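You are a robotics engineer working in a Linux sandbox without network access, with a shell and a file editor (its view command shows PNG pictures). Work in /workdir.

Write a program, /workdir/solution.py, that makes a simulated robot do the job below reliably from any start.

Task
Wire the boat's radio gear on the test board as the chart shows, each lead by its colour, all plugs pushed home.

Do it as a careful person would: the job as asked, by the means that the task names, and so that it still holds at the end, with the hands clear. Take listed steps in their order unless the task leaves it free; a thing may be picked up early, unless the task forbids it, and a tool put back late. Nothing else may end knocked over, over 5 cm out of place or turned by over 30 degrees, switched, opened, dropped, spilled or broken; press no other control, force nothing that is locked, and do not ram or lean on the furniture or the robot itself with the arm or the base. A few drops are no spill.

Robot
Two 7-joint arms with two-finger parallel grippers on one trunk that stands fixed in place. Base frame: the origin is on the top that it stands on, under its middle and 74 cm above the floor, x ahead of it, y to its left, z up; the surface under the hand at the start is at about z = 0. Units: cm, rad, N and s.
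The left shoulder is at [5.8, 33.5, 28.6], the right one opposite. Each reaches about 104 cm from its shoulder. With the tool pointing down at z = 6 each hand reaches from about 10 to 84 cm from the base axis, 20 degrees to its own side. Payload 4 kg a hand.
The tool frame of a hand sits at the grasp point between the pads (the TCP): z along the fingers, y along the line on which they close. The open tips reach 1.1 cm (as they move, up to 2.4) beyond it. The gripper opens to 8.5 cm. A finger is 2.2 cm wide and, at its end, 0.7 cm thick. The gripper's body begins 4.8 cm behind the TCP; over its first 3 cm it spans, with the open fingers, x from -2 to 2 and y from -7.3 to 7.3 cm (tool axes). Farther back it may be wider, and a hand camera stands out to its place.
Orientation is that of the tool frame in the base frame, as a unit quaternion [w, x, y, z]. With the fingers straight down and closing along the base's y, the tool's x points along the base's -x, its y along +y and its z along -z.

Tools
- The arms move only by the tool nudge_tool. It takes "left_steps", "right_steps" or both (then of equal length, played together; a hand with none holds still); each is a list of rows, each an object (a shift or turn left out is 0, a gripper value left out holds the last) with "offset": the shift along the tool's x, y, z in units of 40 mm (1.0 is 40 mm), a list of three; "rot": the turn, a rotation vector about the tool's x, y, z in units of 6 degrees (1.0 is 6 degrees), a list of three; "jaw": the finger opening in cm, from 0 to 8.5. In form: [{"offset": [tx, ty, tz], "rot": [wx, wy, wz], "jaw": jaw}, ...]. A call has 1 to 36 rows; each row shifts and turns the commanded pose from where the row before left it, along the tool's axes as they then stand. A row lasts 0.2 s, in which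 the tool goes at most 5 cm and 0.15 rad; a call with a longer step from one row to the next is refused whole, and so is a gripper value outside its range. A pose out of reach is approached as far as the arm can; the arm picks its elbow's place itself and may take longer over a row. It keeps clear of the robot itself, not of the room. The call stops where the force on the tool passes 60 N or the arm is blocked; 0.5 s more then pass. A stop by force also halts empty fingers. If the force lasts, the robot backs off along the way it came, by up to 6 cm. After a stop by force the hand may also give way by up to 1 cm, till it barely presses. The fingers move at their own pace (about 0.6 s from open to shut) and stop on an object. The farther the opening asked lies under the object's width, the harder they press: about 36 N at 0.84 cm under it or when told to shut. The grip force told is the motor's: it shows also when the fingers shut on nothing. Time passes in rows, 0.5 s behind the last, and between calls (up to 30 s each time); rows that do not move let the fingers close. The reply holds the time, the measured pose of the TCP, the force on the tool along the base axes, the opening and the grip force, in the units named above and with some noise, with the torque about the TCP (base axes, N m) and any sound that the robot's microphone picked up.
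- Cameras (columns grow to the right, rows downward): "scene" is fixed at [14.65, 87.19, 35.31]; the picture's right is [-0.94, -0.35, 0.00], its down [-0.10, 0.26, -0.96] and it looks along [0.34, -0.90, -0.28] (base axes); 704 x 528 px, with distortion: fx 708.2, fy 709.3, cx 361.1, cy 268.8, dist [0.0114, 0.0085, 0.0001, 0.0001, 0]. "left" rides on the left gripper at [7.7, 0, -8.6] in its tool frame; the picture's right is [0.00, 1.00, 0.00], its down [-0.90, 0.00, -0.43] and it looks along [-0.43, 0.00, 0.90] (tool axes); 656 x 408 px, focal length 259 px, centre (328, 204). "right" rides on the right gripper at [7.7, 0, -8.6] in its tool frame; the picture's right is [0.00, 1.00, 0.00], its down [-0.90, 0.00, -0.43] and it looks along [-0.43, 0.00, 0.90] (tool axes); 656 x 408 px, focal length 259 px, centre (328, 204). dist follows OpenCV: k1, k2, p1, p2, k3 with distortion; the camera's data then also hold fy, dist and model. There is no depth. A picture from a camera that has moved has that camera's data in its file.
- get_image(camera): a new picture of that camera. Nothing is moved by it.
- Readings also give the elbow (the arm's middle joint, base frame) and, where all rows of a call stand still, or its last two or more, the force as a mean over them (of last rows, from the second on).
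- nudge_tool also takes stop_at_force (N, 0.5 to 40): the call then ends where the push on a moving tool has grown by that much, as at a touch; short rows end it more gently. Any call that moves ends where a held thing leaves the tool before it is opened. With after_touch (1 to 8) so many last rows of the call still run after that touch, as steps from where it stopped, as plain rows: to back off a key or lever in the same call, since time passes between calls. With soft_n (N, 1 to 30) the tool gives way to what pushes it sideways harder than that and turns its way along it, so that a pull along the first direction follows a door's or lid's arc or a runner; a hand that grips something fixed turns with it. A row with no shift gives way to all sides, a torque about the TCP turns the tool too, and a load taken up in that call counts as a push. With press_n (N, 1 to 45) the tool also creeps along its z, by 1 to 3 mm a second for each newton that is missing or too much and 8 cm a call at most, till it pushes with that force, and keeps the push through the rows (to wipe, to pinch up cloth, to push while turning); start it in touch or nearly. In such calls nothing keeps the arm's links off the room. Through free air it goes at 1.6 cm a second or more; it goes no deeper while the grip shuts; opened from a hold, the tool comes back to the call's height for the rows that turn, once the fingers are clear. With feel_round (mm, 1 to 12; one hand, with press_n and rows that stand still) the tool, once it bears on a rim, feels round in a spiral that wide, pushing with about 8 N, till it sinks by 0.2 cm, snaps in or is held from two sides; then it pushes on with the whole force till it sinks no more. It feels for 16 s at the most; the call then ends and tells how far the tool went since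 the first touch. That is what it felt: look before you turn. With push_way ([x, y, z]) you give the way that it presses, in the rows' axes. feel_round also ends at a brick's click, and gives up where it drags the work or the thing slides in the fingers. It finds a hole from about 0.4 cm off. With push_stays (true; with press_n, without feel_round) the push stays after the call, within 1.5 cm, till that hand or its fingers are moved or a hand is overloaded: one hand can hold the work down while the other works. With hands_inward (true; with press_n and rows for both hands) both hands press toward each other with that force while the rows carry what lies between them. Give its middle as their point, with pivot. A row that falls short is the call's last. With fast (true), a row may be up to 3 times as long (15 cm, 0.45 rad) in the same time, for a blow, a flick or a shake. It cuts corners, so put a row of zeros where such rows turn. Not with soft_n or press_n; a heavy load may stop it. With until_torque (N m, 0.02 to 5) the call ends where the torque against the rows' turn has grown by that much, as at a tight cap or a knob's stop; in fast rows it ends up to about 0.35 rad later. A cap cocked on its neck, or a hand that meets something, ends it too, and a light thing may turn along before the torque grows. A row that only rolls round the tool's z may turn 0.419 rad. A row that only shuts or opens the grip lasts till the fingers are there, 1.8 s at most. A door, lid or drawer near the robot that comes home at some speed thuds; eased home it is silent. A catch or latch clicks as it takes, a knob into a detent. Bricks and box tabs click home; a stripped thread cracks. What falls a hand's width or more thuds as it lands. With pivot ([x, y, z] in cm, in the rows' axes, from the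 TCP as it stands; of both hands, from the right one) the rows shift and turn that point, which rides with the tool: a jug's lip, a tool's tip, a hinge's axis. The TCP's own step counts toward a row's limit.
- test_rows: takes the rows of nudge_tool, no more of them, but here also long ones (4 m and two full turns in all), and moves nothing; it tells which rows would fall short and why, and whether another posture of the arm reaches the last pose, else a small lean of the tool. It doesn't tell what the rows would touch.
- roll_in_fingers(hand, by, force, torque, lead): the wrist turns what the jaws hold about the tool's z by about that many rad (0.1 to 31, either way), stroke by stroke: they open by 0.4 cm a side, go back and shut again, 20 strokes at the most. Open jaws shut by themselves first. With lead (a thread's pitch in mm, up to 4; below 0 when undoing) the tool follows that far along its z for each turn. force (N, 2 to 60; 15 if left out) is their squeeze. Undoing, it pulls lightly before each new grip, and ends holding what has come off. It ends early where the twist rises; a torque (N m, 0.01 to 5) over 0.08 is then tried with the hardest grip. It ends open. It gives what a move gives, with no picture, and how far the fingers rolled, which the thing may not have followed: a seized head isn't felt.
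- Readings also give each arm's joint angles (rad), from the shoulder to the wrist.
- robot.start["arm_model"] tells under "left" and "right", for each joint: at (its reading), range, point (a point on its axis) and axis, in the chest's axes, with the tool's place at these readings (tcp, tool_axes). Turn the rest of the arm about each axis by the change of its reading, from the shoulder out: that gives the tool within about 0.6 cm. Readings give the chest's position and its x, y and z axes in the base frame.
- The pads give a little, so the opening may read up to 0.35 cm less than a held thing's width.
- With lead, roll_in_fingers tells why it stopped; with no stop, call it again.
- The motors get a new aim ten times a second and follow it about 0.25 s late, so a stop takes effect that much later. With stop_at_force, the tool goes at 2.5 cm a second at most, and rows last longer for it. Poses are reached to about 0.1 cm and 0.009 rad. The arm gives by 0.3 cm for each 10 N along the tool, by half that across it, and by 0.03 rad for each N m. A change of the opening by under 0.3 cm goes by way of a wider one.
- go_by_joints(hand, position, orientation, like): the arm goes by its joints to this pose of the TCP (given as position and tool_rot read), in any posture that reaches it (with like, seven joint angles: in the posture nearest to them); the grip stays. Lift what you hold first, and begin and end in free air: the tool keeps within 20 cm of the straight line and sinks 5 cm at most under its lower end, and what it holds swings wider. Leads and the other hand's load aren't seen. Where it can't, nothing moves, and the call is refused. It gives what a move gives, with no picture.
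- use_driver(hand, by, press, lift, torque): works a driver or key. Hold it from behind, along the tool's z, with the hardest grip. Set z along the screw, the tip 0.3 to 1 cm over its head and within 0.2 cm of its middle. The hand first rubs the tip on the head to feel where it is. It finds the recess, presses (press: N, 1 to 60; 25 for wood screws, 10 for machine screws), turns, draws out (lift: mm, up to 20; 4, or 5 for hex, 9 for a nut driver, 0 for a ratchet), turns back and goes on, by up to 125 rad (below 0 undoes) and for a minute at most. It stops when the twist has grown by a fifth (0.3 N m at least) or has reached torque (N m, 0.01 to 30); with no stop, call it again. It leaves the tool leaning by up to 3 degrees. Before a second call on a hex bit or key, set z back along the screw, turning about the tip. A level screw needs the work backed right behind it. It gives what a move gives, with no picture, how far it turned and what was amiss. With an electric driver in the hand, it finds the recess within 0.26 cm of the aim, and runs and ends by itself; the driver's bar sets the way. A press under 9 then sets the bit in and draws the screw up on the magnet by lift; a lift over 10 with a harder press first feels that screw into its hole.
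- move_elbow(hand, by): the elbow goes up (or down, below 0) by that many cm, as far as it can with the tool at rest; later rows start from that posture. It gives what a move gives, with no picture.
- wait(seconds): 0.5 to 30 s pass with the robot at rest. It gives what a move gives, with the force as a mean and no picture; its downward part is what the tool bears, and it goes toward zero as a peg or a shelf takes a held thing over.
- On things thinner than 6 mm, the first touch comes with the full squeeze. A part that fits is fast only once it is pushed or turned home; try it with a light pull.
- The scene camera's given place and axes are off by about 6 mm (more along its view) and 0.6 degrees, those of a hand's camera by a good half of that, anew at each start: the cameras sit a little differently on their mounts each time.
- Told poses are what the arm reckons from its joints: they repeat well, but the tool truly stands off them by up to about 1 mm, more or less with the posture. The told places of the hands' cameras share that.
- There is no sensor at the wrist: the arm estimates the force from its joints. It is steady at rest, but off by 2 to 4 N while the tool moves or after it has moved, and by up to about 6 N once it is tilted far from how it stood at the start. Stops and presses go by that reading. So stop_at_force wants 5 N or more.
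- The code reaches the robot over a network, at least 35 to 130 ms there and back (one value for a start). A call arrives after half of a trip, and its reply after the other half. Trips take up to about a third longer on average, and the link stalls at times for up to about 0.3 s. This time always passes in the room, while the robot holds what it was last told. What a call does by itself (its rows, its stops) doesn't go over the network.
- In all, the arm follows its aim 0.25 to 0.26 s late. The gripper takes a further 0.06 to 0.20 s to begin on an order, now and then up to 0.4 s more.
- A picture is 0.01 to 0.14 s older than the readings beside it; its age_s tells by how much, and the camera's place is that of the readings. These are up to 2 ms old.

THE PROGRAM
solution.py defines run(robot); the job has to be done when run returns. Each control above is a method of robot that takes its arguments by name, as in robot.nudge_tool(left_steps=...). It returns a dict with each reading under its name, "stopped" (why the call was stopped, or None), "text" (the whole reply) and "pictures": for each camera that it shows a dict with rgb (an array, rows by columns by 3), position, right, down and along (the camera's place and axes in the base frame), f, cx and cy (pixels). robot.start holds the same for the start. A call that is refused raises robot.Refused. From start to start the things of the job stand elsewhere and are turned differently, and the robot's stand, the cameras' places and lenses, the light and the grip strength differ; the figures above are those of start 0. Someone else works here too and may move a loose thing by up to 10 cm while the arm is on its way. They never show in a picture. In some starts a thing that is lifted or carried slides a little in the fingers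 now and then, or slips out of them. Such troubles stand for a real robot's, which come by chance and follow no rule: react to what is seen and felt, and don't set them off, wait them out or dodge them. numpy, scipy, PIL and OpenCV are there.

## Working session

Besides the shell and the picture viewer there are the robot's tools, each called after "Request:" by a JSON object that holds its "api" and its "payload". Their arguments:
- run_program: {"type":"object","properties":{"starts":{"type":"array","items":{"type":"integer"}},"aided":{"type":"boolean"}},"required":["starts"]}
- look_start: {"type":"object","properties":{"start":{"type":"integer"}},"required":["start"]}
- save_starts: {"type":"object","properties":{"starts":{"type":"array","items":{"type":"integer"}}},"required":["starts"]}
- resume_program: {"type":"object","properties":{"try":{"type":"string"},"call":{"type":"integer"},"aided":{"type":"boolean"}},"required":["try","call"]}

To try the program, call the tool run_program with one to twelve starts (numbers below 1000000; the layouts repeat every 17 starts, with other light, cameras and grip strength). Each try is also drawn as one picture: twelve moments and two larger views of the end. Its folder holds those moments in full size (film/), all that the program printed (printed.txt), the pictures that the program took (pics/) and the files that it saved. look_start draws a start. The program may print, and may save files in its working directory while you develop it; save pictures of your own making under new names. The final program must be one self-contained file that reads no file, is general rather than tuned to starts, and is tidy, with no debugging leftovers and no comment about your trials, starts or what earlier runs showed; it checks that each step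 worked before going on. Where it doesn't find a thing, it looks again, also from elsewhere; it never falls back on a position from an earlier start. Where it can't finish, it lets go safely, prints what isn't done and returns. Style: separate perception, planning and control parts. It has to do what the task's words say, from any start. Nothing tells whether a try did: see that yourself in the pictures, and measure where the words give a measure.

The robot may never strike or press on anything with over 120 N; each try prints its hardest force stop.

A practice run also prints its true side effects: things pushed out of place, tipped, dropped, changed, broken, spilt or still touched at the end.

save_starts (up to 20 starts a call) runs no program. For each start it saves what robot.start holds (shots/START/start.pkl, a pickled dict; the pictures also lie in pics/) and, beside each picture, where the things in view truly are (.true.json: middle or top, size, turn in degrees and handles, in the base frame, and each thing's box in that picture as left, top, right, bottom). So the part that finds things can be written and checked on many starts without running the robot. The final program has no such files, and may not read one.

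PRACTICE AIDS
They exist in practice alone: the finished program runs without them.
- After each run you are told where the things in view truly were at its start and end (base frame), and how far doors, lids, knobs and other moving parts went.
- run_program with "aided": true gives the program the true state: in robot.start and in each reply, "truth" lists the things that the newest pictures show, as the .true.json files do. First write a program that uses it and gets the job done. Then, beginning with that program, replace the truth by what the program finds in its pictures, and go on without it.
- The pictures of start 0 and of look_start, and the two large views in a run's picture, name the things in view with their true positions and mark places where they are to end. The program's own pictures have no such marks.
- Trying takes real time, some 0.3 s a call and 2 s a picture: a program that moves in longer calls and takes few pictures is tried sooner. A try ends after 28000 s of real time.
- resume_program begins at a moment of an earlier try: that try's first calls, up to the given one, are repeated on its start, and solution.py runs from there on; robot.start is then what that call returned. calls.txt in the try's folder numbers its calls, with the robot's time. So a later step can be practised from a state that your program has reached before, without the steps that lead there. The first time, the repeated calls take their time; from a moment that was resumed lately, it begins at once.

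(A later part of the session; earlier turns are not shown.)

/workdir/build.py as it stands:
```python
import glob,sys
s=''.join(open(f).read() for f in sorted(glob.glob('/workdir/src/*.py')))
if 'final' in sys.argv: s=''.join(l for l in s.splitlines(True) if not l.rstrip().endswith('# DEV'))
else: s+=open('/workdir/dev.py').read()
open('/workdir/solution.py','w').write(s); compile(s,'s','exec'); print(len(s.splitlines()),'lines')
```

View /workdir/v/h.png

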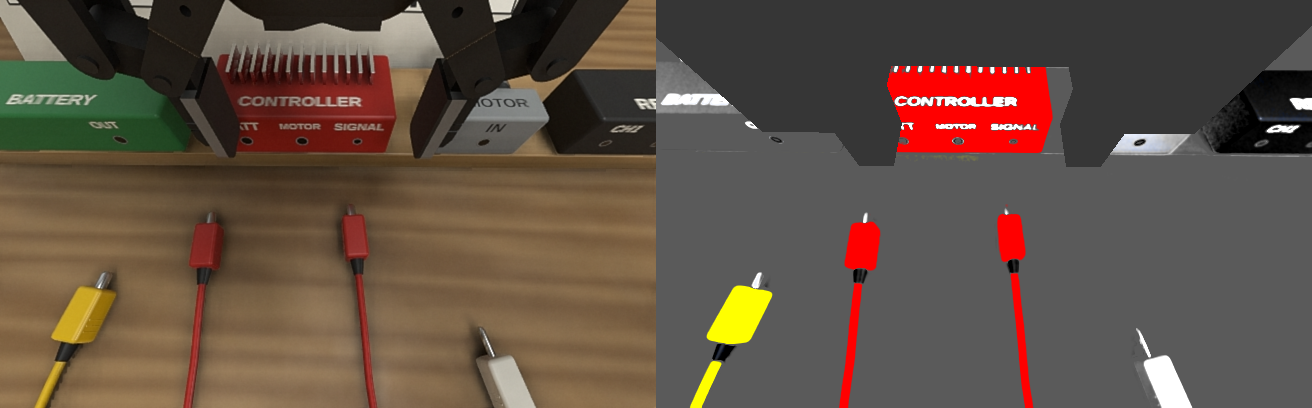

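```bash
cd /workdir && wc -l src/*.py dev.py build.py off.py && cat src/1_basics.py src/2_view.py
```

```text
  135 src/1_basics.py
  164 src/2_view.py
  150 src/4_plugs.py
  165 src/5_plan.py
  116 src/6_arm.py
  248 src/7_job.py
   48 dev.py
    5 build.py
   19 off.py
 1050 total
"""Wire the boat's radio gear on the test board as the chart shows.

The hand cameras read the chart, find the sockets and measure each plug.  One hand at a time
takes a plug from above and pushes it into its socket until it snaps.
Lengths are in cm, angles in degrees and forces in N.
"""
import functools
import itertools
from dataclasses import dataclass

import cv2
import numpy as np
from scipy import ndimage
from scipy.optimize import least_squares
from scipy.spatial.transform import Rotation

# ======================================================================================
# Sizes of the gear and of the robot
# ======================================================================================

COLOURS = ("red", "yellow", "white", "blue")
BLACK, SHADE, GREEN, VISIBLE = 4, 5, 6, 7       # further layers of a picture's colour map

# A plug's frame is in the middle of its body, with x along the pin.
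BODY = np.array([1.3, 0.7, 0.7])                # half sizes
BODY_ROUNDING = 0.17
BOOT_END = -2.3
PIN_LENGTH = {"red": 0.95, "yellow": 0.95, "white": 1.4, "blue": 1.4}
CORD_LENGTH = {"red": 28.0, "yellow": 28.0, "white": 30.0, "blue": 28.0}

# The board's frame is on the table under the motor's socket, with x into the sockets.
SOCKET_HEIGHT = 3.0
BOARD_TOP = 1.5
BATTERY_MIDDLE = 26.0
SOCKETS = {                                     # place along the board, radius of the hole
    ("BATTERY", "OUT"): (23.0, 0.3),
    ("CONTROLLER", "BATT"): (15.0, 0.3),
    ("CONTROLLER", "MOTOR"): (11.5, 0.3),
    ("CONTROLLER", "SIGNAL"): (8.0, 0.2),
    ("MOTOR", "IN"): (0.0, 0.3),
    ("RECEIVER", "CH1"): (-7.7, 0.2),
    ("RECEIVER", "CH2"): (-11.0, 0.2),
    ("RECEIVER", "CH3"): (-14.3, 0.2),
    ("SERVO", "IN"): (-21.8, 0.2),
}

# A hand's frame is at the TCP, with x ahead and z up when the fingers point down.
HAND_TO_TOOL = np.diag([-1.0, 1.0, -1.0])
CAMERA_ON_HAND = np.array([-7.7, 0.0, 8.6])
CAMERA_AXIS = np.array([0.43, 0.0, -0.903])
WRIST_ON_HAND = np.array([0.0, 0.0, 31.0])
FINGER_REACH = 2.35                             # beyond the TCP, when nearly shut
FINGER_HALF_WIDTH = 1.1
JAW_WIDE, JAW_AJAR, JAW_SHUT = 8.5, 2.2, 0.0


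# ======================================================================================
# Geometry
# ======================================================================================

@dataclass(frozen=True, eq=False)
class Pose:
    """A frame: its origin and its axes (as columns) in the parent frame."""
    place: np.ndarray
    axes: np.ndarray

    def __call__(self, points):
        return self.place + np.asarray(points, float) @ self.axes.T

    def __matmul__(self, other):
        return Pose(self(other.place), self.axes @ other.axes)

    def local(self, points):
        return (np.asarray(points, float) - self.place) @ self.axes

    def inverse(self):
        return Pose(-self.place @ self.axes, self.axes.T)

    def shifted(self, by):
        return Pose(self.place + by, self.axes)

    def at_height(self, z):
        return self.shifted([0, 0, z - self.place[2]])

    @property
    def angles(self):
        """Yaw, pitch (nose up) and roll."""
        return Rotation.from_matrix(self.axes).as_euler("ZYX", degrees=True) * [1, -1, 1]


def pose(place=(0, 0, 0), yaw=0.0, pitch=0.0, roll=0.0):
    turn = Rotation.from_euler("ZYX", [yaw, -pitch, roll], degrees=True)
    return Pose(np.array(place, float), turn.as_matrix())


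def small_move(values):
    """The pose made of a shift and a rotation vector (rad)."""
    return Pose(np.array(values[:3], float), Rotation.from_rotvec(values[3:6]).as_matrix())


def unit(vectors):
    return vectors / (np.linalg.norm(vectors, axis=-1, keepdims=True) + 1e-9)


def ramp(values, low, high):
    return np.clip((values - low) / (high - low), 0, 1)


def lattice(xs, ys, zs):
    return np.stack(np.meshgrid(xs, ys, zs, indexing="ij"), axis=-1).astype(float)


def wrapped(angle, middle=0.0):
    return (angle - middle + 180) % 360 - 180 + middle


@dataclass(frozen=True, eq=False)
class Plug:
    colour: str
    pose: Pose

    @property
    def tip(self):
        return self.pose([BODY[0] + PIN_LENGTH[self.colour], 0, 0])


def socket_mouth(socket):
    return np.array([0.0, SOCKETS[socket][0], SOCKET_HEIGHT])


def seat_pose(board, socket):
    """The pose of a plug that is home in this socket."""
    return board @ pose(socket_mouth(socket) - [BODY[0], 0, 0])


# ======================================================================================
# Perception: pictures
# ======================================================================================

class View:
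    """A picture of a hand camera, with the hand's pose and the correction of the camera's mount."""

    def __init__(self, picture, hand, mount):
        left, _, right = np.linalg.svd(np.transpose([picture[k] for k in ("right", "down", "along")]))
        self.told = Pose(np.array(picture["position"], float), left @ right)
        self.camera = self.told @ mount
        self.hand = hand
        self.rgb = np.asarray(picture["rgb"], np.float32)
        self.focal = picture["f"]
        self.centre = np.array([picture["cx"], picture["cy"]]) - 0.5

    def project(self, points):
        seen = self.camera.local(points)
        return seen[..., :2] / np.maximum(seen[..., 2:], 0.1) * self.focal + self.centre

    def rays(self, pixels):
        flat = (np.asarray(pixels, float) - self.centre) / self.focal
        return np.concatenate([flat, np.ones_like(flat[..., :1])], axis=-1) @ self.camera.axes.T

    def on_level(self, pixels, height):
        rays = self.rays(pixels)
        return self.camera.place + rays * (height - self.camera.place[2]) / rays[..., 2:]

    def sample(self, image, points):
        """The values that an image of this view has where these points appear."""
        pixels = self.project(points).astype(np.float32)
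        table = pixels.reshape(len(pixels), -1, 2)
        values = cv2.remap(image, table, None, cv2.INTER_LINEAR)
        return values.reshape(pixels.shape[:-1] + image.shape[2:])

    def colours_at(self, points):
        return np.concatenate([self.sample(half, points) for half in self._layers], axis=-1)

    def layer(self, index):
        return self._layers[index // 4][..., index % 4]

    def _layers(self):
        visible = self._past_open_fingers()[..., None]
        layers = np.dstack([colour_map(self.rgb) * visible, visible]).astype(np.float32)
        return layers[..., :4].copy(), layers[..., 4:].copy()

    def _past_open_fingers(self):
        visible = np.ones(self.rgb.shape[:2], np.float32)
        parts = [lattice((-2.2, 2.2), (-7.3, 7.3), (4.6, 8))]
        for side in (-1, 1):
            parts.append(lattice((-1.3, 1.3), (4.1 * side, 5.7 * side), (-1.25, 3)))
            parts.append(lattice((-2.1, 2.1), (3.6 * side, 7.5 * side), (2.0, 8)))
        for part in parts:
            corners = self.project(self.hand(part.reshape(-1, 3))).astype(np.int32)
            cv2.fillConvexPoly(visible, cv2.convexHull(corners), 0)
        return visible


def colour_map(rgb):
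    """How much each pixel is red, yellow, white, blue, black, shaded and green.

    Colours are judged against the bare wood nearby, which cancels exposure, cast and glare.
    """
    light = np.log(cv2.GaussianBlur(rgb, (0, 0), 0.7) + 8)
    light -= np.median(light[:len(light) // 2:3, ::3].reshape(-1, 3), axis=0)
    for reach in (12, 4):
        r, g, b = np.moveaxis(light, 2, 0)
        wood = (abs(r - g) < 0.11) & (abs(b - g) < 0.16) & (g > -0.7) & (g < 0.3)
        sums = np.dstack([light * wood[..., None], wood.astype(np.float32)])
        sums = cv2.resize(sums, None, fx=0.25, fy=0.25, interpolation=cv2.INTER_AREA)
        sums = cv2.resize(cv2.GaussianBlur(sums, (0, 0), reach), light.shape[1::-1])
        light -= sums[..., :3] / (sums[..., 3:] + 0.01)
    r, g, b = np.moveaxis(light, 2, 0)
    red = ramp(r - g, 0.12, 0.45)
    green = ramp(g - r, 0.3, 0.5) * ramp(2 * g - r - b, 0.2, 0.35)
    yellow = ramp(2 * g - r - b + 0.5 * np.minimum(g, 0.4), 0.14, 0.5) * ramp(r - b, -0.05, 0.1)
    blue = ramp(b - r, 0.5, 0.9) * ramp(b, -0.9, -0.5) * (1 - green)
    white = ramp(b, 0.1, 0.5) * ramp(b - r, 0.05, 0.2) * (1 - blue)
    plain = (1 - red) * (1 - blue) * (1 - green)
    black = ramp(-r, 0.4, 0.9) * ramp(b - r, 0.0, 0.2) * plain
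    shade = ramp(-r, 0.1, 0.6) * plain
    return np.dstack([red, yellow, white, blue, black, shade, green])


# ======================================================================================
# Perception: the board
# ======================================================================================

def rough_board(view):
    """The board's pose from the foot of the green battery's front face, or None."""
    green = (view.layer(GREEN) > 0.5).astype(np.uint8)
    outlines, _ = cv2.findContours(green, cv2.RETR_EXTERNAL, cv2.CHAIN_APPROX_NONE)
    for outline in sorted(outlines, key=cv2.contourArea, reverse=True):
        if cv2.contourArea(outline) < 600:
            break
        points = view.on_level(outline[:, 0], BOARD_TOP) * [1, 1, 0]
        frames = [pose(yaw=yaw) for yaw in np.arange(-40, 40, 0.5)]
        frame = min(frames, key=lambda f: np.ptp(np.percentile(f.local(points)[:, 0], [2, 25])))
        points = frame.local(points)
        front = np.percentile(points[:, 0], 14)
        foot = points[points[:, 0] < front + 0.5, 1]
        if 11 < np.ptp(foot) < 17:
            return frame @ pose([front, (foot.min() + foot.max()) / 2 - BATTERY_MIDDLE, 0])
    return None


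def find_socket(view, board, socket, search):
    """The pixel of an empty socket (a dark hole in a grey ring) near its expected place, or None."""
    step, radius = 0.02, SOCKETS[socket][1]
    mouth = socket_mouth(socket)
    sight = mouth - board.local(view.camera.place)
    if unit(sight)[0] < 0.22 or view.colours_at(board([mouth]))[0, VISIBLE] < 0.5:
        return None
    inner, outer = round((radius + 0.22) / step), round(search / step)
    span = np.arange(-inner - outer, inner + outer + 1) * step
    face = view.sample(view.rgb, board(mouth + lattice([0], span, span)[0])).min(axis=2)
    distance = np.hypot(*np.mgrid[-inner:inner + 1, -inner:inner + 1]) * step
    scores = []
    for casing in (0.1, 0.5, 1.0):
        ring = np.select([distance < radius, distance < radius + 0.1], [0, 1], casing)
        ring = cv2.GaussianBlur(ring.astype(np.float32), (0, 0), 2.4, sigmaY=2.2)
        scores.append(cv2.matchTemplate(face, ring, cv2.TM_CCOEFF_NORMED))
    scores = np.max(scores, axis=0)
    offset = np.array(np.unravel_index(scores.argmax(), scores.shape)) - outer
    if scores.max() < 0.7 or abs(offset).max() == outer:
        return None
    return view.project(board(mouth + [0, *offset * step]))


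def calibrate(views, rough):
    """Solve for the camera's mount and the board's pose from the sockets in several views.

    Gives (mount, board), or None if too few sockets agree.
    """
    leeway = np.array([0.4, 0.4, 0.5, 0.007, 0.007, 0.007, 3.0, 3.0, 0.1, 0.003, 0.001, 0.1])

    def apply(values):
        for view in views:
            view.camera = view.told @ small_move(values[:6])
        return rough @ small_move(values[6:])

    def misfit(values):
        board = apply(values)
        errors = [view.project(board(socket_mouth(socket))) - pixel for view, socket, pixel in sightings]
        return np.concatenate([np.ravel(errors) / 0.4, values / leeway / 2])

    values = np.zeros(12)
    for search in (1.3, 0.9, 0.4):
        board = apply(values)
        sightings = [(view, socket, pixel) for view in views for socket in SOCKETS
                     if (pixel := find_socket(view, board, socket, search)) is not None]
        if len(sightings) < 5:
            return None
        for loss in ("soft_l1", "cauchy"):
            values = least_squares(misfit, values, loss=loss, x_scale=leeway).x
    errors = np.linalg.norm(misfit(values)[:-12].reshape(-1, 2), axis=1)
    agreeing = [view for (view, _, _), error in zip(sightings, errors) if error < 3]
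    note("calibrate", len(sightings), len(agreeing), len(set(agreeing)), np.median(errors) * 0.4, values[:3], np.degrees(values[3:6]), apply(values))  # DEV
    if len(agreeing) < 10 or len(set(agreeing)) < 4:
        return None
    return small_move(values[:6]), apply(values)
```

```bash
cd /workdir && cat src/4_plugs.py src/5_plan.py
```

```text
# ======================================================================================
# Perception: plugs and cords
# ======================================================================================

def body_edge_samples():
    """Points along the edges of a plug's body, and the normals of the two faces at each."""
    core, samples = BODY - BODY_ROUNDING, []
    for along, first, second in ((0, 1, 2), (1, 2, 0), (2, 0, 1)):
        for one, other in itertools.product((-1, 1), repeat=2):
            faces = one * np.eye(3)[first], other * np.eye(3)[second]
            for share in np.linspace(-0.9, 0.9, 10 if along == 0 else 5):
                samples.append(((faces[0] + faces[1] + share * np.eye(3)[along]) * core, *faces))
    return np.moveaxis(np.array(samples), 1, 0)


EDGE_POINTS, EDGE_FACE_A, EDGE_FACE_B = body_edge_samples()


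def plug_outline(plug, view):
    """Points on the outlines of body and boot (plug frame), their outward normals and layers.

    The upright faces of a white plug take the wood's colour, so they don't count as body.
    """
    eye = plug.pose.local(view.camera.place)
    sight = unit(eye - EDGE_POINTS)
    facing_a, facing_b = ((face * sight).sum(axis=1) > 0 for face in (EDGE_FACE_A, EDGE_FACE_B))
    lit_a, lit_b = ((face @ plug.pose.axes[2] > 0.4) | (plug.colour != "white")
                    for face in (EDGE_FACE_A, EDGE_FACE_B))
    shown_a, shown_b = facing_a & lit_a, facing_b & lit_b
    inner = np.where(shown_a[:, None], EDGE_FACE_A, EDGE_FACE_B)
    outer = EDGE_FACE_A + EDGE_FACE_B - inner
    normals = unit(np.cross(np.cross(inner, outer), sight))
    bulge = np.where((facing_a & facing_b)[:, None], 0.5 * inner + 0.87 * outer, normals)
    on_outline = shown_a != shown_b
    points = [(EDGE_POINTS + BODY_ROUNDING * bulge)[on_outline]]
    normals = [normals[on_outline]]
    across = unit(np.cross([1, 0, 0], eye))
    for side, x in itertools.product((-1, 1), np.linspace(-2.15, -1.55, 4)):
        points.append([[x, 0, 0] + side * across * np.interp(x, [BOOT_END, -BODY[0]], [0.25, 0.41])])
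        normals.append([side * across])
    layers = [COLOURS.index(plug.colour)] * on_outline.sum() + [BLACK] * 8
    return np.concatenate(points), np.concatenate(normals), np.array(layers)


def measure_outline(plug, view, search):
    """For each outline point: how it moves with the pose, how far off the edge is, how clear it is."""
    points, normals, layers = plug_outline(plug, view)
    steps = np.linspace(-search, search, 25)
    colours = view.colours_at(plug.pose(points[:, None] + normals[:, None] * steps[:, None]))
    profiles = colours[np.arange(len(points)), :, layers]
    falls = np.maximum(-np.diff(profiles, axis=1), 0)
    middles = (steps[1:] + steps[:-1]) / 2
    peaks = middles[ndimage.gaussian_filter1d(falls, 1.5, axis=1).argmax(axis=1)]
    falls *= abs(middles - peaks[:, None]) < 0.2
    contrast = falls.sum(axis=1)
    offsets = falls @ middles / (contrast + 1e-6)
    clarity = ramp(contrast, 0.25, 0.6) * (colours[..., VISIBLE].min(axis=1) > 0.5)
    motion = np.column_stack([normals, np.cross(points, normals), layers != BLACK, layers == BLACK])
    return motion, offsets, clarity


def fit_plug(plug, views):
    """Fit a plug's pose to its outlines.  Gives the plug and the share of the outline that fits."""
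    swelling = np.zeros(2)
    for search in (0.7, 0.7, 0.6, 0.5, 0.4, 0.3, 0.3, 0.25, 0.25, 0.25):
        measured = zip(*(measure_outline(plug, view, search) for view in views))
        motion, offsets, clarity = (np.concatenate(part) for part in measured)
        _, pitch, roll = np.radians(plug.pose.angles)
        restraint = np.diag([0.05, 0.05, 0.1, 0.25, 0.15, 0.05, 1.0, 1.0])
        resting = [0, 0, 0, -roll, pitch, 0, 0.02, 0]
        change = np.concatenate([np.zeros(6), swelling])
        for scale in (search, search / 3, search / 6):
            weights = np.sqrt(clarity / (1 + ((offsets - motion @ change) / scale) ** 2))
            change = np.linalg.lstsq(np.vstack([motion * weights[:, None], restraint]),
                                     np.concatenate([offsets * weights, restraint @ resting]), rcond=None)[0]
        moved = plug.pose @ small_move(change)
        quarter_turns = round(moved.angles[2] / 90)
        plug, swelling = Plug(plug.colour, moved @ pose(roll=-90 * quarter_turns)), change[6:]
    return plug, np.mean(clarity * (abs(offsets - motion @ change) < 0.1))


def seen_colours(views, points):
    """The colours at points in space, as a mean over the views that show them."""
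    total = sum(view.colours_at(points) for view in views)
    return total / np.maximum(total[..., VISIBLE:], 0.5)


def likeness(colour, poses, views):
    """How much each pose looks like a plug: a coloured body on its own, a dark boot, then cord."""
    def colours(points):
        return seen_colours(views, np.array([each(points.reshape(-1, 3)) for each in poses]))

    own = COLOURS.index(colour)
    body = colours(lattice(np.linspace(-1, 1, 5), (-0.35, 0, 0.35), [0.5]))[..., own].mean(axis=1)
    flanks = colours(lattice((-1.9, -0.9, 0, 0.7), (-1.4, 1.4), [0]))[..., own].mean(axis=1)
    boot = colours(lattice((-1.7, -1.85, -2.0), [0], [0.1])).mean(axis=1)
    cord = colours(lattice((-2.8, -3.2), (-0.2, 0, 0.2), [0]))[..., own].reshape(-1, 2, 3)
    return body - flanks + 0.4 * (boot[:, SHADE] - boot[:, own]) + 0.4 * cord.max(axis=2).mean(axis=1)


def find_plugs(views, board, xs, ys, colours):
    """The plugs of these colours within a rectangle of the board's frame, the likeliest first."""
    step = 0.2
    grid = board(lattice(np.arange(*xs, step), np.arange(*ys, step), np.arange(1.2, 5.3, 0.8)))
    levels = [seen_colours(views, grid[:, :, k])[..., :len(COLOURS)] for k in range(grid.shape[2])]
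    found = []
    for colour in colours:
        solid = np.stack([level[..., COLOURS.index(colour)] for level in levels], axis=2)
        solid = ndimage.gaussian_filter(solid ** 2, (0.55 / step, 0.55 / step, 0), mode="constant")
        solid *= 1 - 0.01 * np.arange(len(levels))
        best = solid.max(axis=2)
        peaks = np.argwhere((best == ndimage.maximum_filter(best, 9)) & (best > 0.25))
        for i, j in sorted(peaks, key=lambda peak: -best[tuple(peak)])[:10]:
            middle = grid[i, j, solid[i, j].argmax()] - [0, 0, 0.5]
            guesses = [pose(middle, yaw) @ pose([x, 0, 0]) for yaw in range(0, 360, 10) for x in (-0.6, 0, 0.6)]
            scores = likeness(colour, guesses, views)
            if scores.max() < 0.55:
                continue
            plug, fit = fit_plug(Plug(colour, guesses[scores.argmax()]), views)
            score = likeness(colour, [plug.pose], views)[0] + fit
            if score > 1.2 and 0 < plug.pose.place[2] < 7:
                found.append((score, plug))
    plugs = []
    for _, plug in sorted(found, key=lambda entry: -entry[0]):
        if all(np.linalg.norm(plug.pose.place - other.pose.place) > 1.2 for other in plugs):
            plugs.append(plug)
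            SCORES[plug] = _  # DEV
    return plugs


def find_clutter(views, board, xs, ys, step):
    """Points on the cords and plugs within a rectangle of the board's frame, and their layers."""
    heights = np.arange(-1.5, 7.0, 0.25)
    grid = board(lattice(np.arange(*xs, step), np.arange(*ys, step), heights))
    agreement, witnesses, filled = 0, 0, 1
    for view in views:
        colours = view.colours_at(grid)
        agreement = agreement + colours[..., :BLACK + 1]
        witnesses = witnesses + colours[..., VISIBLE]
        filled = np.minimum(filled, colours[..., :BLACK + 1].sum(axis=-1) + 1 - colours[..., VISIBLE])
    solid = agreement * (filled / np.maximum(witnesses, 2))[..., None]
    points, layers = [], []
    for layer in range(BLACK + 1):
        middle = ndimage.gaussian_filter(solid[..., layer] ** 2, (0.7, 0.7, 3), mode="constant").argmax(axis=2)
        i, j = np.nonzero((solid[..., layer].max(axis=2) > 0.55) & (heights[middle] > -0.6))
        points.append(grid[i, j, middle[i, j]])
        layers.append(np.full(len(i), layer))
    return np.concatenate(points), np.concatenate(layers)


# ======================================================================================
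# Planning: which plug next
# ======================================================================================

def cord_line(one, other, length):
    """A guess, seen from above, of how a cord of this length lies between two plug poses."""
    t = np.linspace(0, 1, 40)[:, None]
    for bulge in np.arange(2.0, 24.0):
        a, b, c, d = (one([BOOT_END, 0, 0]), one([BOOT_END - bulge, 0, 0]),
                      other([BOOT_END - bulge, 0, 0]), other([BOOT_END, 0, 0]))
        line = (1 - t) ** 3 * a + 3 * t * (1 - t) ** 2 * b + 3 * t ** 2 * (1 - t) * c + t ** 3 * d
        if np.linalg.norm(np.diff(line, axis=0), axis=1).sum() > length:
            break
    return line[:, :2]


def trailing_pose(loose, seat, length):
    """A guess of where a lead's loose end is dragged when its other end goes to a seat."""
    anchor, tail = seat([BOOT_END - 3, 0, 0]), loose([BOOT_END, 0, 0])
    away = (tail - anchor) * [1, 1, 0]
    excess = np.linalg.norm(away) - 0.8 * length
    if excess < 0:
        return loose
    yaw = loose.angles[0]
    yaw += wrapped(np.degrees(np.arctan2(away[1], away[0])) - yaw) * min(excess / 5, 1)
    return pose(tail - unit(away) * excess, yaw) @ pose([-BOOT_END, 0, 0])


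@dataclass(frozen=True, eq=False)
class Stage:
    """A lead on its way to being wired: what it lays over others, and the steps that may follow."""
    seats: tuple
    cord: np.ndarray
    steps: tuple                                # of (plug, socket, cost, next stage)


def lead_stages(colour, plugs, free, seats, board):
    """All ways to bring a lead's loose plugs to its free sockets."""
    length, steps = CORD_LENGTH[colour], []
    for plug, socket in itertools.product(plugs, free):
        seat = seat_pose(board, socket)
        others = [each for each in plugs if each is not plug]
        still_free = [each for each in free if each != socket]
        trailing, cost = [], 0.0
        for other, last in zip(others, still_free):
            trailing.append(Plug(colour, trailing_pose(other.pose, seat, length)))
            lie = (plug.pose([BOOT_END, 0, 0]) - other.pose([BOOT_END, 0, 0])) @ board.axes[:, 1]
            crossed = lie * (SOCKETS[socket][0] - SOCKETS[last][0]) < 0
            cost = 1.2 * crossed + 0.04 * np.linalg.norm(trailing[0].pose.place - other.pose.place)
        steps.append((plug, socket, cost, lead_stages(colour, trailing, still_free, seats + (seat,), board)))
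    ends = list(seats) + [plug.pose for plug in plugs]
    cord = cord_line(*ends[:2], length) if seats and len(ends) > 1 else np.empty((0, 2))
    return Stage(seats, cord, tuple(steps))


def next_step(stages, setbacks):
    """The (plug, socket) that begins the order in which the fewest plugs get buried."""
    @functools.cache
    def burial(plug, stage):
        middle = plug.pose.place
        cost = ramp(np.linalg.norm(stage.cord - middle[:2], axis=1).min(initial=9), 3.5, 1.5)
        for seat in stage.seats:
            x, y, _ = seat.local(middle)
            cost += 4 * ramp(x, -7.5, -4.5) * ramp(abs(y), 3.6, 2.6)
        return cost

    @functools.cache
    def best(state):
        options = []
        for index, stage in enumerate(state):
            others = state[:index] + state[index + 1:]
            half_done = sum(len(other.seats) == 1 for other in others)
            for plug, socket, cost, after in stage.steps:
                cost += 0.03 * half_done + sum(burial(plug, other) for other in others)
                if state == stages:
                    cost += setbacks(plug, socket)
                options.append((cost + best(state[:index] + (after,) + state[index + 1:])[0], plug, socket))
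        return min(options, key=lambda option: option[0], default=(0.0, None, None))

    note("order cost", best(stages)[0])  # DEV
    return best(stages)[1:]


# ======================================================================================
# Planning: how to take a plug and where to lay it down
# ======================================================================================

GRIP_BEHIND_MIDDLE = 0.3
GRIP_DEPTHS = (0.55, 0.2)                       # of the finger tips under the plug's axis


def grip_pose(plug, reverse, lean, depth=GRIP_DEPTHS[0]):
    """The hand's pose for holding a plug by its sides, with the finger tips off the table."""
    yaw, pitch, _ = plug.pose.angles
    pitch = 0 if abs(pitch) < 2.5 else np.clip(pitch, -25, 20)
    hand = (pose(plug.pose([-GRIP_BEHIND_MIDDLE, 0, 0]), yaw, pitch) @ pose(yaw=180 * reverse, pitch=lean)
            @ pose([0, 0, FINGER_REACH - depth]))
    lowest = hand(lattice((-FINGER_HALF_WIDTH, FINGER_HALF_WIDTH), [0], [-FINGER_REACH]))[..., 2].min()
    return hand.shifted([0, 0, max(0.0, 0.12 - lowest)])


def hits_gear(hand, board, seats):
    """Whether the fingers, ajar, would meet the units or a plug that is seated in them."""
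    half = JAW_AJAR / 2
    fingers = hand(lattice((-FINGER_HALF_WIDTH, 0, FINGER_HALF_WIDTH),
                           (-half - 1.3, -half - 0.6, -half, half, half + 0.6, half + 1.3),
                           np.arange(-FINGER_REACH, 3, 0.6)).reshape(-1, 3))
    if np.any((board.local(fingers)[:, 0] > -0.15) & (fingers[:, 2] < 5)):
        return True
    return any((abs(seat.local(fingers) + [0.5, 0, 0]) < [1.85, 0.75, 0.8]).all(axis=1).any() for seat in seats)


def plan_approach(plug, reverse, lean, clutter, board, seats):
    """Hand poses that lead down to a grip on the plug, and their cost; None if the gear is in the way.

    Where something lies over or against the plug, the fingers come down at a free spot nearby and
    brush it aside: along the plug at gripping height, or across it just over its top.
    """
    points, layers = clutter
    x, y, z = plug.pose.local(points).T
    own = np.isin(layers, (COLOURS.index(plug.colour), BLACK)) & (x < 1.7) & (abs(y) < 1.0 - 0.15 * np.minimum(x + 2, 0))
    pin = (x > 1) & (x < 3) & (abs(y) < 0.4) & (z < 0.5)
    points = points[~((own & (z < 1.6)) | pin)]

    def touched(hand):
        x, y, z = hand.local(points).T
        over_tips = z + FINGER_REACH + 0.25
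        return ((over_tips > 0) & (abs(x) < FINGER_HALF_WIDTH + 0.15)
                & (abs(y) < JAW_AJAR / 2 + np.where(over_tips < 0.9, 0.8, 1.4)))

    entries = [(0, 0)] + [(d, 0) for d in (-4.5, -3.5, -2.5, -1.5, 1.5, 2.5, 3.5, 4.5)]
    entries += [(0, d) for d in (-5, -4, -3, -2, -1, 1, 2, 3, 4, 5)]
    options = []
    for depth, (ahead, aside) in itertools.product(GRIP_DEPTHS, entries):
        grip = grip_pose(plug, reverse, lean, depth)
        lift = np.array([0, 0, depth + BODY[2] + 0.15 if aside else 0])
        entry = pose(yaw=plug.pose.angles[0])([ahead, aside, 0])
        sweep = [grip.shifted(lift + entry * share) for share in (1, 0.66, 0.33, 0)]
        if any(hits_gear(hand, board, seats) for hand in sweep + [grip]):
            continue
        brushed = np.any([touched(hand) for hand in sweep], axis=0)
        pressed = touched(sweep[0]) | (touched(grip) & ~brushed)
        cost = 0.05 * pressed.sum() + 0.002 * brushed.sum() + 0.1 * np.hypot(ahead, aside) + 0.3 * bool(ahead or aside)
        cost += 0.3 * (depth != GRIP_DEPTHS[0])
        options.append((cost, [sweep[0], sweep[-1], grip]))
        options[-1] += ((depth, ahead, aside, pressed.sum(), brushed.sum()),)  # DEV
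    note("approach", [(round(o[0], 2), *map(float, o[2])) for o in sorted(options, key=lambda o: o[0])[:2] + options[:1]])  # DEV
    options = [o[:2] for o in options]  # DEV
    return min(options, key=lambda option: option[0], default=None)


def resting_spots(plug, socket, anchor, clutter, board):
    """Poses on the table where a plug may be laid down facing the board, the best first."""
    points, layers = clutter
    others = points[layers != COLOURS.index(plug.colour)]
    options = []
    for x, y in itertools.product(np.arange(-20, -5, 1.5), np.arange(-15, 15.1, 1.5)):
        spot = board @ pose([x, SOCKETS[socket][0] + y, BODY[2]])
        span = 0 if anchor is None else np.linalg.norm(spot([BOOT_END, 0, 0]) - anchor([BOOT_END, 0, 0]))
        room = np.linalg.norm(spot.local(others)[:, :2] + [0.7, 0], axis=1).min(initial=4)
        cost = -room + 0.05 * abs(y) + 0.08 * abs(x + 8) + 0.5 * max(0, span - 0.7 * CORD_LENGTH[plug.colour])
        options.append((cost, spot))
    return [spot for _, spot in sorted(options, key=lambda option: option[0])]
```

```bash
cd /workdir && cat src/6_arm.py src/7_job.py
```

```text
# ======================================================================================
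# Control: one arm
# ======================================================================================

class Setback(Exception):
    """A step did not work out; the job goes on from a fresh look."""


class Arm:
    """Moves one hand, and keeps its commanded pose, its readings and its camera's calibration."""

    EASY_POSTURE = [-0.9, 0.33, -1.45, 1.73, 0.34, 1.38, 2.52]      # elbow up and a little outward
    WRIST_RANGE = (26.5, 71.5)                                      # distance from the shoulder

    def __init__(self, robot, name):
        self.robot, self.name = robot, name
        self.side = 1 if name == "left" else -1
        start = robot.start
        chest = Pose(np.array(start["chest position"]), np.transpose(start["chest axes"]))
        self.shoulder = chest(start["arm_model"][name]["point"][1])
        self.reply = start
        self.aim = self.hand
        self.mount = pose()
        self.board = None                       # the board's pose as this arm reckons it

    def reading(self, what):
        return self.reply[f"{self.name}_{what}"]

    @property
    def hand(self):
        w, x, y, z = self.reading("tool_rot")
        return Pose(np.array(self.reading("position"), float),
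                    Rotation.from_quat([x, y, z, w]).as_matrix() @ HAND_TO_TOOL)

    def look(self):
        picture = self.robot.get_image(camera=self.name)["pictures"][self.name]
        record_view(self)  # DEV
        return View(picture, self.hand, self.mount)

    def yaw_of(self, hand):
        """A hand pose's yaw, counted the way round that this arm's last joint can turn."""
        return wrapped(hand.angles[0], 70 * self.side)

    def strain(self, hand):
        """Below 0 where a hand pose is within the arm's reach and twist."""
        wrist = hand(WRIST_ON_HAND) - self.shoulder
        distance = np.linalg.norm(wrist)
        twist = self.side * (np.degrees(np.arctan2(wrist[1], wrist[0])) - self.yaw_of(hand))
        return max(self.WRIST_RANGE[0] - distance, distance - self.WRIST_RANGE[1], (twist - 35) / 5)

    def _rows(self, path, pace):
        rows, last = [], self.aim
        for goal in path:
            begin = np.concatenate([last.place, [self.yaw_of(last)], last.angles[1:]])
            change = np.concatenate([goal.place, [self.yaw_of(goal)], goal.angles[1:]]) - begin
            count = int(np.ceil(max(np.linalg.norm(change[:3]) / pace, np.linalg.norm(change[3:]) / 6.5) - 1e-3))
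            for k in range(1, count + 1):
                values = begin + change * k / count
                hand = pose(values[:3], *values[3:])
                step = last.inverse() @ hand
                turn = Rotation.from_matrix(step.axes).as_rotvec(degrees=True)
                rows.append({"offset": (HAND_TO_TOOL @ step.place / 4).tolist(),
                             "rot": (HAND_TO_TOOL @ turn / 6).tolist()})
                last = hand
        return rows

    def _nudge(self, rows, **options):
        """Play rows; tells whether they all ran."""
        self.reply = self.robot.nudge_tool(**{f"{self.name}_steps": rows}, **options)
        complete = not self.reply["stopped"] and "out of reach" not in self.reply["text"]
        if not complete:
            self.aim = self.hand
        return complete

    def try_move(self, *path, pace=4.0, jaw=None, settle=0, **options):
        """Go through these hand poses at so many cm a row; tells whether the hand got there."""
        rows = self._rows(path, pace) + [{} for _ in range(settle)] or [{}]
        if jaw is not None:
            rows[0]["jaw"] = jaw
        self.aim = path[-1]
        arrived = all(self._nudge(rows[k:k + 36], **options) for k in range(0, len(rows), 36))
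        error = self.aim.inverse() @ self.hand
        if settle and (np.linalg.norm(error.place) > 0.14 or abs(error.angles).max() > 0.7):
            self.aim = self.hand
        return arrived

    def move(self, *path, **options):
        if not self.try_move(*path, **options):
            raise Setback(self.reply["stopped"] or "a pose was out of reach")

    def set_jaw(self, opening):
        self._nudge([{"jaw": opening}, {}, {}])

    def press_ahead(self, way, force, feel):
        """Push along a base direction, feeling round for the hole; tells whether a snap was heard."""
        self._nudge([{}, {}, {}], press_n=force, feel_round=feel,
                    push_way=(HAND_TO_TOOL @ (way @ self.aim.axes)).tolist())
        self.aim = self.hand
        return "snap" in str(self.reply.get("heard", ""))

    def ease_posture(self):
        """Bring the elbow up and unwind the wrist, if the joints have strayed."""
        joints = self.reading("joint angles")
        if joints[1] > 0 and abs(joints[0]) < 2 and abs(joints[4]) < 1.3 and joints[6] > 1:
            return
        easy = pose([38, 26 * self.side, 32])
        self.try_move(self.aim.at_height(32), easy, settle=1)
        try:
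            self.reply = self.robot.go_by_joints(hand=self.name, position=easy.place.tolist(),
                                                 orientation=[0, 0, 1, 0], like=self.EASY_POSTURE)
            self.aim = self.hand
        except self.robot.Refused:
            note("POSTURE refused", self.name)  # DEV
            return


# ======================================================================================
# Control: the job
# ======================================================================================

CARRY_HEIGHT = 7.2                              # of the TCP: the fingers pass over seated plugs
PUSH_FORCE = 22
MOST_ROUNDS = 26


class Job:
    def __init__(self, robot):
        self.robot = robot
        self.arms = [Arm(robot, "left"), Arm(robot, "right")]
        self.board = None
        self.wiring = {}                        # socket: colour of its lead
        self.seated = set()
        self.failures = []                      # (plug, socket) of the steps that went wrong
        self.survey_views = []
        self.loose = []

    # ---- getting ready

    def make_room_for(self, arm):
        for other in self.arms:
            if other is not arm:
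                other.move(other.aim.at_height(max(other.aim.place[2], 18)), pose([38, 46 * other.side, 30], 25 * other.side, -10))

    def find_board(self):
        for x, y in ((33, 26), (26, 20), (38, 36), (33, 8)):
            for arm in self.arms:
                self.make_room_for(arm)
                arm.try_move(pose([x, y * arm.side, 24]), jaw=JAW_WIDE, settle=2)
                self.board = rough_board(arm.look())
                note("rough", self.board)  # DEV
                if self.board:
                    return
        raise Setback("the test board was not found")

    def calibrate(self, arm):
        """Show the arm's camera the sockets from several sides."""
        self.make_room_for(arm)
        views = []
        for distance in (17.5, 16.5, 19.5):
            for along, yaw, pitch in ((16, 0, 12), (14, 35, 5), (8, 0, -8), (2, -30, 5), (0, 0, 18), (-7, 20, 12)):
                hand = self.board @ pose([0, along * arm.side, SOCKET_HEIGHT], yaw * arm.side, pitch)
                arm.try_move(hand @ pose(-CAMERA_ON_HAND - distance * CAMERA_AXIS), jaw=JAW_WIDE, settle=3)
                views.append(arm.look())
            result = calibrate(views, self.board)
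            if result:
                arm.mount, arm.board = result
                self.board = pose(arm.board.place * [1, 1, 0], arm.board.angles[0])
                return
        raise Setback("the sockets were not found")

    def read_chart(self):
        self.wiring = dict(zip([s for s in SOCKETS if s[1] != "CH3"], ("red", "red", "yellow", "white", "yellow", "blue", "white", "blue")))

    # ---- looking

    def survey(self, variant):
        """Look over the table with both hands, and list the plugs that lie loose."""
        back, aside, height = ((7, 12, 30), (4, 17, 26), (11, 14, 33))[variant % 3]
        for arm in sorted(self.arms, key=lambda each: each.aim.place[1] * each.side):
            arm.move(arm.aim.at_height(max(arm.aim.place[2], 14)),
                     self.board @ pose([-back, 2 + aside * arm.side, height], 0, -15), jaw=JAW_WIDE, settle=2)
        self.survey_views = [arm.look() for arm in self.arms]
        plugs = find_plugs(self.survey_views, self.board, (-33, -0.3), (-40, 46), COLOURS)
        note_plugs("survey", plugs)  # DEV
        self.loose = []
        for colour in COLOURS:
            seats = [seat_pose(self.board, socket) for socket in self.seated if self.wiring[socket] == colour]
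            self.loose += [plug for plug in plugs if plug.colour == colour and
                           all(np.linalg.norm(seat.local(plug.pose.place)) > 1.5 for seat in seats)][:2 - len(seats)]

    def side_views(self, arm, plug):
        """Two close pictures from above, from either side of a plug."""
        views = []
        for side in (arm.side, -arm.side):
            eye = self.board.local(pose(plug.pose.place, plug.pose.angles[0])([0, 6 * side, 0]))
            eye = [min(eye[0], -5.0), eye[1], 18.0]
            hands = [self.board @ pose(eye, yaw * arm.side, pitch) @ pose(-CAMERA_ON_HAND)
                     for pitch in (-20, -30, -10) for yaw in (0, -35)]
            hand = min(hands, key=lambda each: max(arm.strain(each), 0))
            arm.try_move(hand, jaw=JAW_WIDE, settle=2)
            views.append(arm.look())
        return views

    def surroundings(self, plug, reach):
        x, y, _ = self.board.local(plug.pose.place)
        return (x - reach, min(x + reach, -0.3)), (y - reach, y + reach)

    # ---- moving one plug

    def choose_grip(self, plug, socket):
        """The arm, whether it takes the plug from the pin's side, and how far it leans."""
        options = []
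        for arm, reverse, lean in itertools.product(self.arms, (False, True), (0, 12, -15, -25, -35)):
            grip = grip_pose(plug, reverse, lean)
            if arm.strain(grip) < 0:
                at_socket = seat_pose(self.board, socket) @ pose([-GRIP_BEHIND_MIDDLE, 0, 2], 0, lean)
                direct = not reverse and lean >= 0 and arm.strain(at_socket) < 0
                cost = 50 * (not direct) + 20 * reverse + abs(lean) + max(arm.strain(grip), arm.strain(at_socket)) / 2
                options.append((cost, arm, reverse, lean))
        if not options:
            raise Setback("the plug is out of reach")
        return min(options, key=lambda option: option[0])[1:]

    def pick_up(self, arm, plug, reverse, lean):
        """Measure the plug from close by and take it.  Gives its pose in the hand."""
        views = self.side_views(arm, plug)
        seats = [seat_pose(arm.board, socket) for socket in self.seated]
        nearby = [each for each in find_plugs(views, self.board, *self.surroundings(plug, 4), [plug.colour])
                  if all(np.linalg.norm(seat.local(each.pose.place)) > 1 for seat in seats)]
        note_plugs("close", nearby)  # DEV
        if not nearby:
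            raise Setback("the plug is no longer where it was seen")
        plug = min(nearby, key=lambda each: np.linalg.norm(each.pose.place - plug.pose.place))
        hover = grip_pose(plug, reverse, lean)
        hover = hover.at_height(max(CARRY_HEIGHT, hover.place[2] + 3))
        arm.move(hover, settle=2)
        views.append(arm.look())
        note("likeness", likeness(plug.colour, [plug.pose], views[-1:]))  # DEV
        if likeness(plug.colour, [plug.pose], views[-1:])[0] < 0.5:
            raise Setback("the plug has moved")
        plug, _ = fit_plug(plug, views)
        SCORES[plug] = _; note_plugs("fine", [plug])  # DEV
        clutter = find_clutter(views, self.board, *self.surroundings(plug, 8), 0.15)
        approach = plan_approach(plug, reverse, lean, clutter, arm.board, seats)
        if approach is None:
            raise Setback("there is no room for the fingers")
        path = approach[1]
        arm.move(path[0].at_height(hover.place[2]), jaw=JAW_AJAR, settle=3)
        arm.move(*path, pace=0.5, stop_at_force=12)
        arm.set_jaw(JAW_SHUT)
        if not 1.1 < arm.reading("grip_width") < 2.05:
            raise Setback("the fingers did not close on the plug")
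        held = arm.hand.inverse() @ plug.pose
        return pose(held.place * [1, 0, 1], 180 * reverse, held.angles[1])

    def lay_down(self, arm, plug, held, socket):
        """Put the held plug on a free spot of the table, pointing at the board."""
        clutter = find_clutter(self.survey_views, self.board, (-25, -1), SOCKETS[socket][0] + np.array([-20, 20]), 0.25)
        ends = [seat_pose(self.board, each) for each in self.seated if self.wiring[each] == plug.colour]
        ends += [each.pose for each in self.loose if each.colour == plug.colour and each is not plug]
        hands = [spot @ held.inverse() for spot in resting_spots(plug, socket, ends[0] if ends else None, clutter, self.board)]
        hand = min(hands, key=lambda each: max(arm.strain(each), 0))
        arm.move(arm.aim.at_height(CARRY_HEIGHT), hand.at_height(CARRY_HEIGHT), pace=2)
        arm.try_move(hand.shifted([0, 0, 0.05]), pace=0.5, stop_at_force=7)

    def insert(self, arm, colour, held, socket):
        """Bring the held plug before its socket and push it home."""
        seat = seat_pose(arm.board, socket)
        way = seat.axes[:, 0]
        home = seat @ held.inverse()
        before = home.shifted(-way * (PIN_LENGTH[colour] + 1.2))
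        arm.move(arm.aim.at_height(CARRY_HEIGHT), before.at_height(CARRY_HEIGHT), pace=1.8)
        arm.move(before, pace=1, settle=2)
        arm.look()  # DEV
        note_held("front", arm, colour, held)  # DEV
        arm.move(home.shifted(-way * (PIN_LENGTH[colour] + 0.3)), pace=0.5, settle=1)
        snapped = arm.press_ahead(way, PUSH_FORCE, 3)
        gap = -seat.local((arm.hand @ held).place)[0]
        note("INSERT", snapped, gap, seat.inverse() @ arm.hand @ held)  # DEV
        arm.look()  # DEV
        note_held("in", arm, colour, held)  # DEV
        if snapped and gap < 0.3:
            return True
        arm.move(arm.aim.shifted(-way * (PIN_LENGTH[colour] + 1.2 - gap)), pace=0.5, settle=1)
        return False

    def let_go(self, arm):
        if arm.reading("grip_width") < JAW_AJAR - 0.1:
            arm.set_jaw(max(JAW_AJAR, arm.reading("grip_width") + 0.6))
        arm.try_move(arm.aim.at_height(max(arm.aim.place[2], 10.5)), pace=1.5, settle=1)

    def connect(self, plug, socket):
        arm, reverse, lean = self.choose_grip(plug, socket)
        note("STEP", plug.colour, plug.pose, socket, arm.name, reverse, lean)  # DEV
        self.make_room_for(arm)
        try:
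            held = self.pick_up(arm, plug, reverse, lean)
            arm.look()  # DEV
            note_held("shut", arm, plug.colour, held)  # DEV
            depth = arm.board.local(Plug(plug.colour, arm.hand @ held).tip)[0]
            if depth > -0.6:
                arm.move(arm.aim.shifted(-arm.board.axes[:, 0] * (depth + 1)), pace=0.5)
            home = seat_pose(arm.board, socket) @ held.inverse()
            if not reverse and home.angles[1] > -8 and arm.strain(home) < 1 and self.insert(arm, plug.colour, held, socket):
                self.seated.add(socket)
            else:
                self.lay_down(arm, plug, held, socket)
        finally:
            self.let_go(arm)

    # ---- the whole job

    def choose_step(self):
        stages = []
        for colour in COLOURS:
            sockets = [socket for socket, wanted in self.wiring.items() if wanted == colour]
            stages.append(lead_stages(colour, [plug for plug in self.loose if plug.colour == colour],
                                      [socket for socket in sockets if socket not in self.seated],
                                      tuple(seat_pose(self.board, socket) for socket in sockets if socket in self.seated),
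                                      self.board))

        def setbacks(plug, socket):
            return sum(1.0 for failed in self.failures if failed.colour == plug.colour
                       and np.linalg.norm(failed.pose.place - plug.pose.place) < 2)

        return next_step(tuple(stages), setbacks)

    def work(self):
        for arm in self.arms:
            arm.move(pose([40, 28 * arm.side, 31]))
        for arm in self.arms:
            arm.ease_posture()
        self.find_board()
        for arm in self.arms:
            self.calibrate(arm)
        self.read_chart()
        troubles = 0
        for _ in range(MOST_ROUNDS):
            plug = None
            try:
                self.survey(troubles)
                if len(self.seated) == len(self.wiring):
                    return
                plug, socket = self.choose_step()
                if plug is None:
                    raise Setback("a plug was not found")
                self.connect(plug, socket)
            except Setback as setback:
                note("SETBACK", setback)  # DEV
                troubles += 1
                if plug:
                    self.failures.append(plug)
                if troubles > 5: return  # DEV


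def run(robot):
    job = Job(robot)
    try:
        job.work()
    except Setback as setback:
        print(f"Stopped: {setback}.")
    for socket, colour in job.wiring.items():
        if socket not in job.seated:
            print(f"Not done: the {colour} lead is not home in {' '.join(socket)}.")
```

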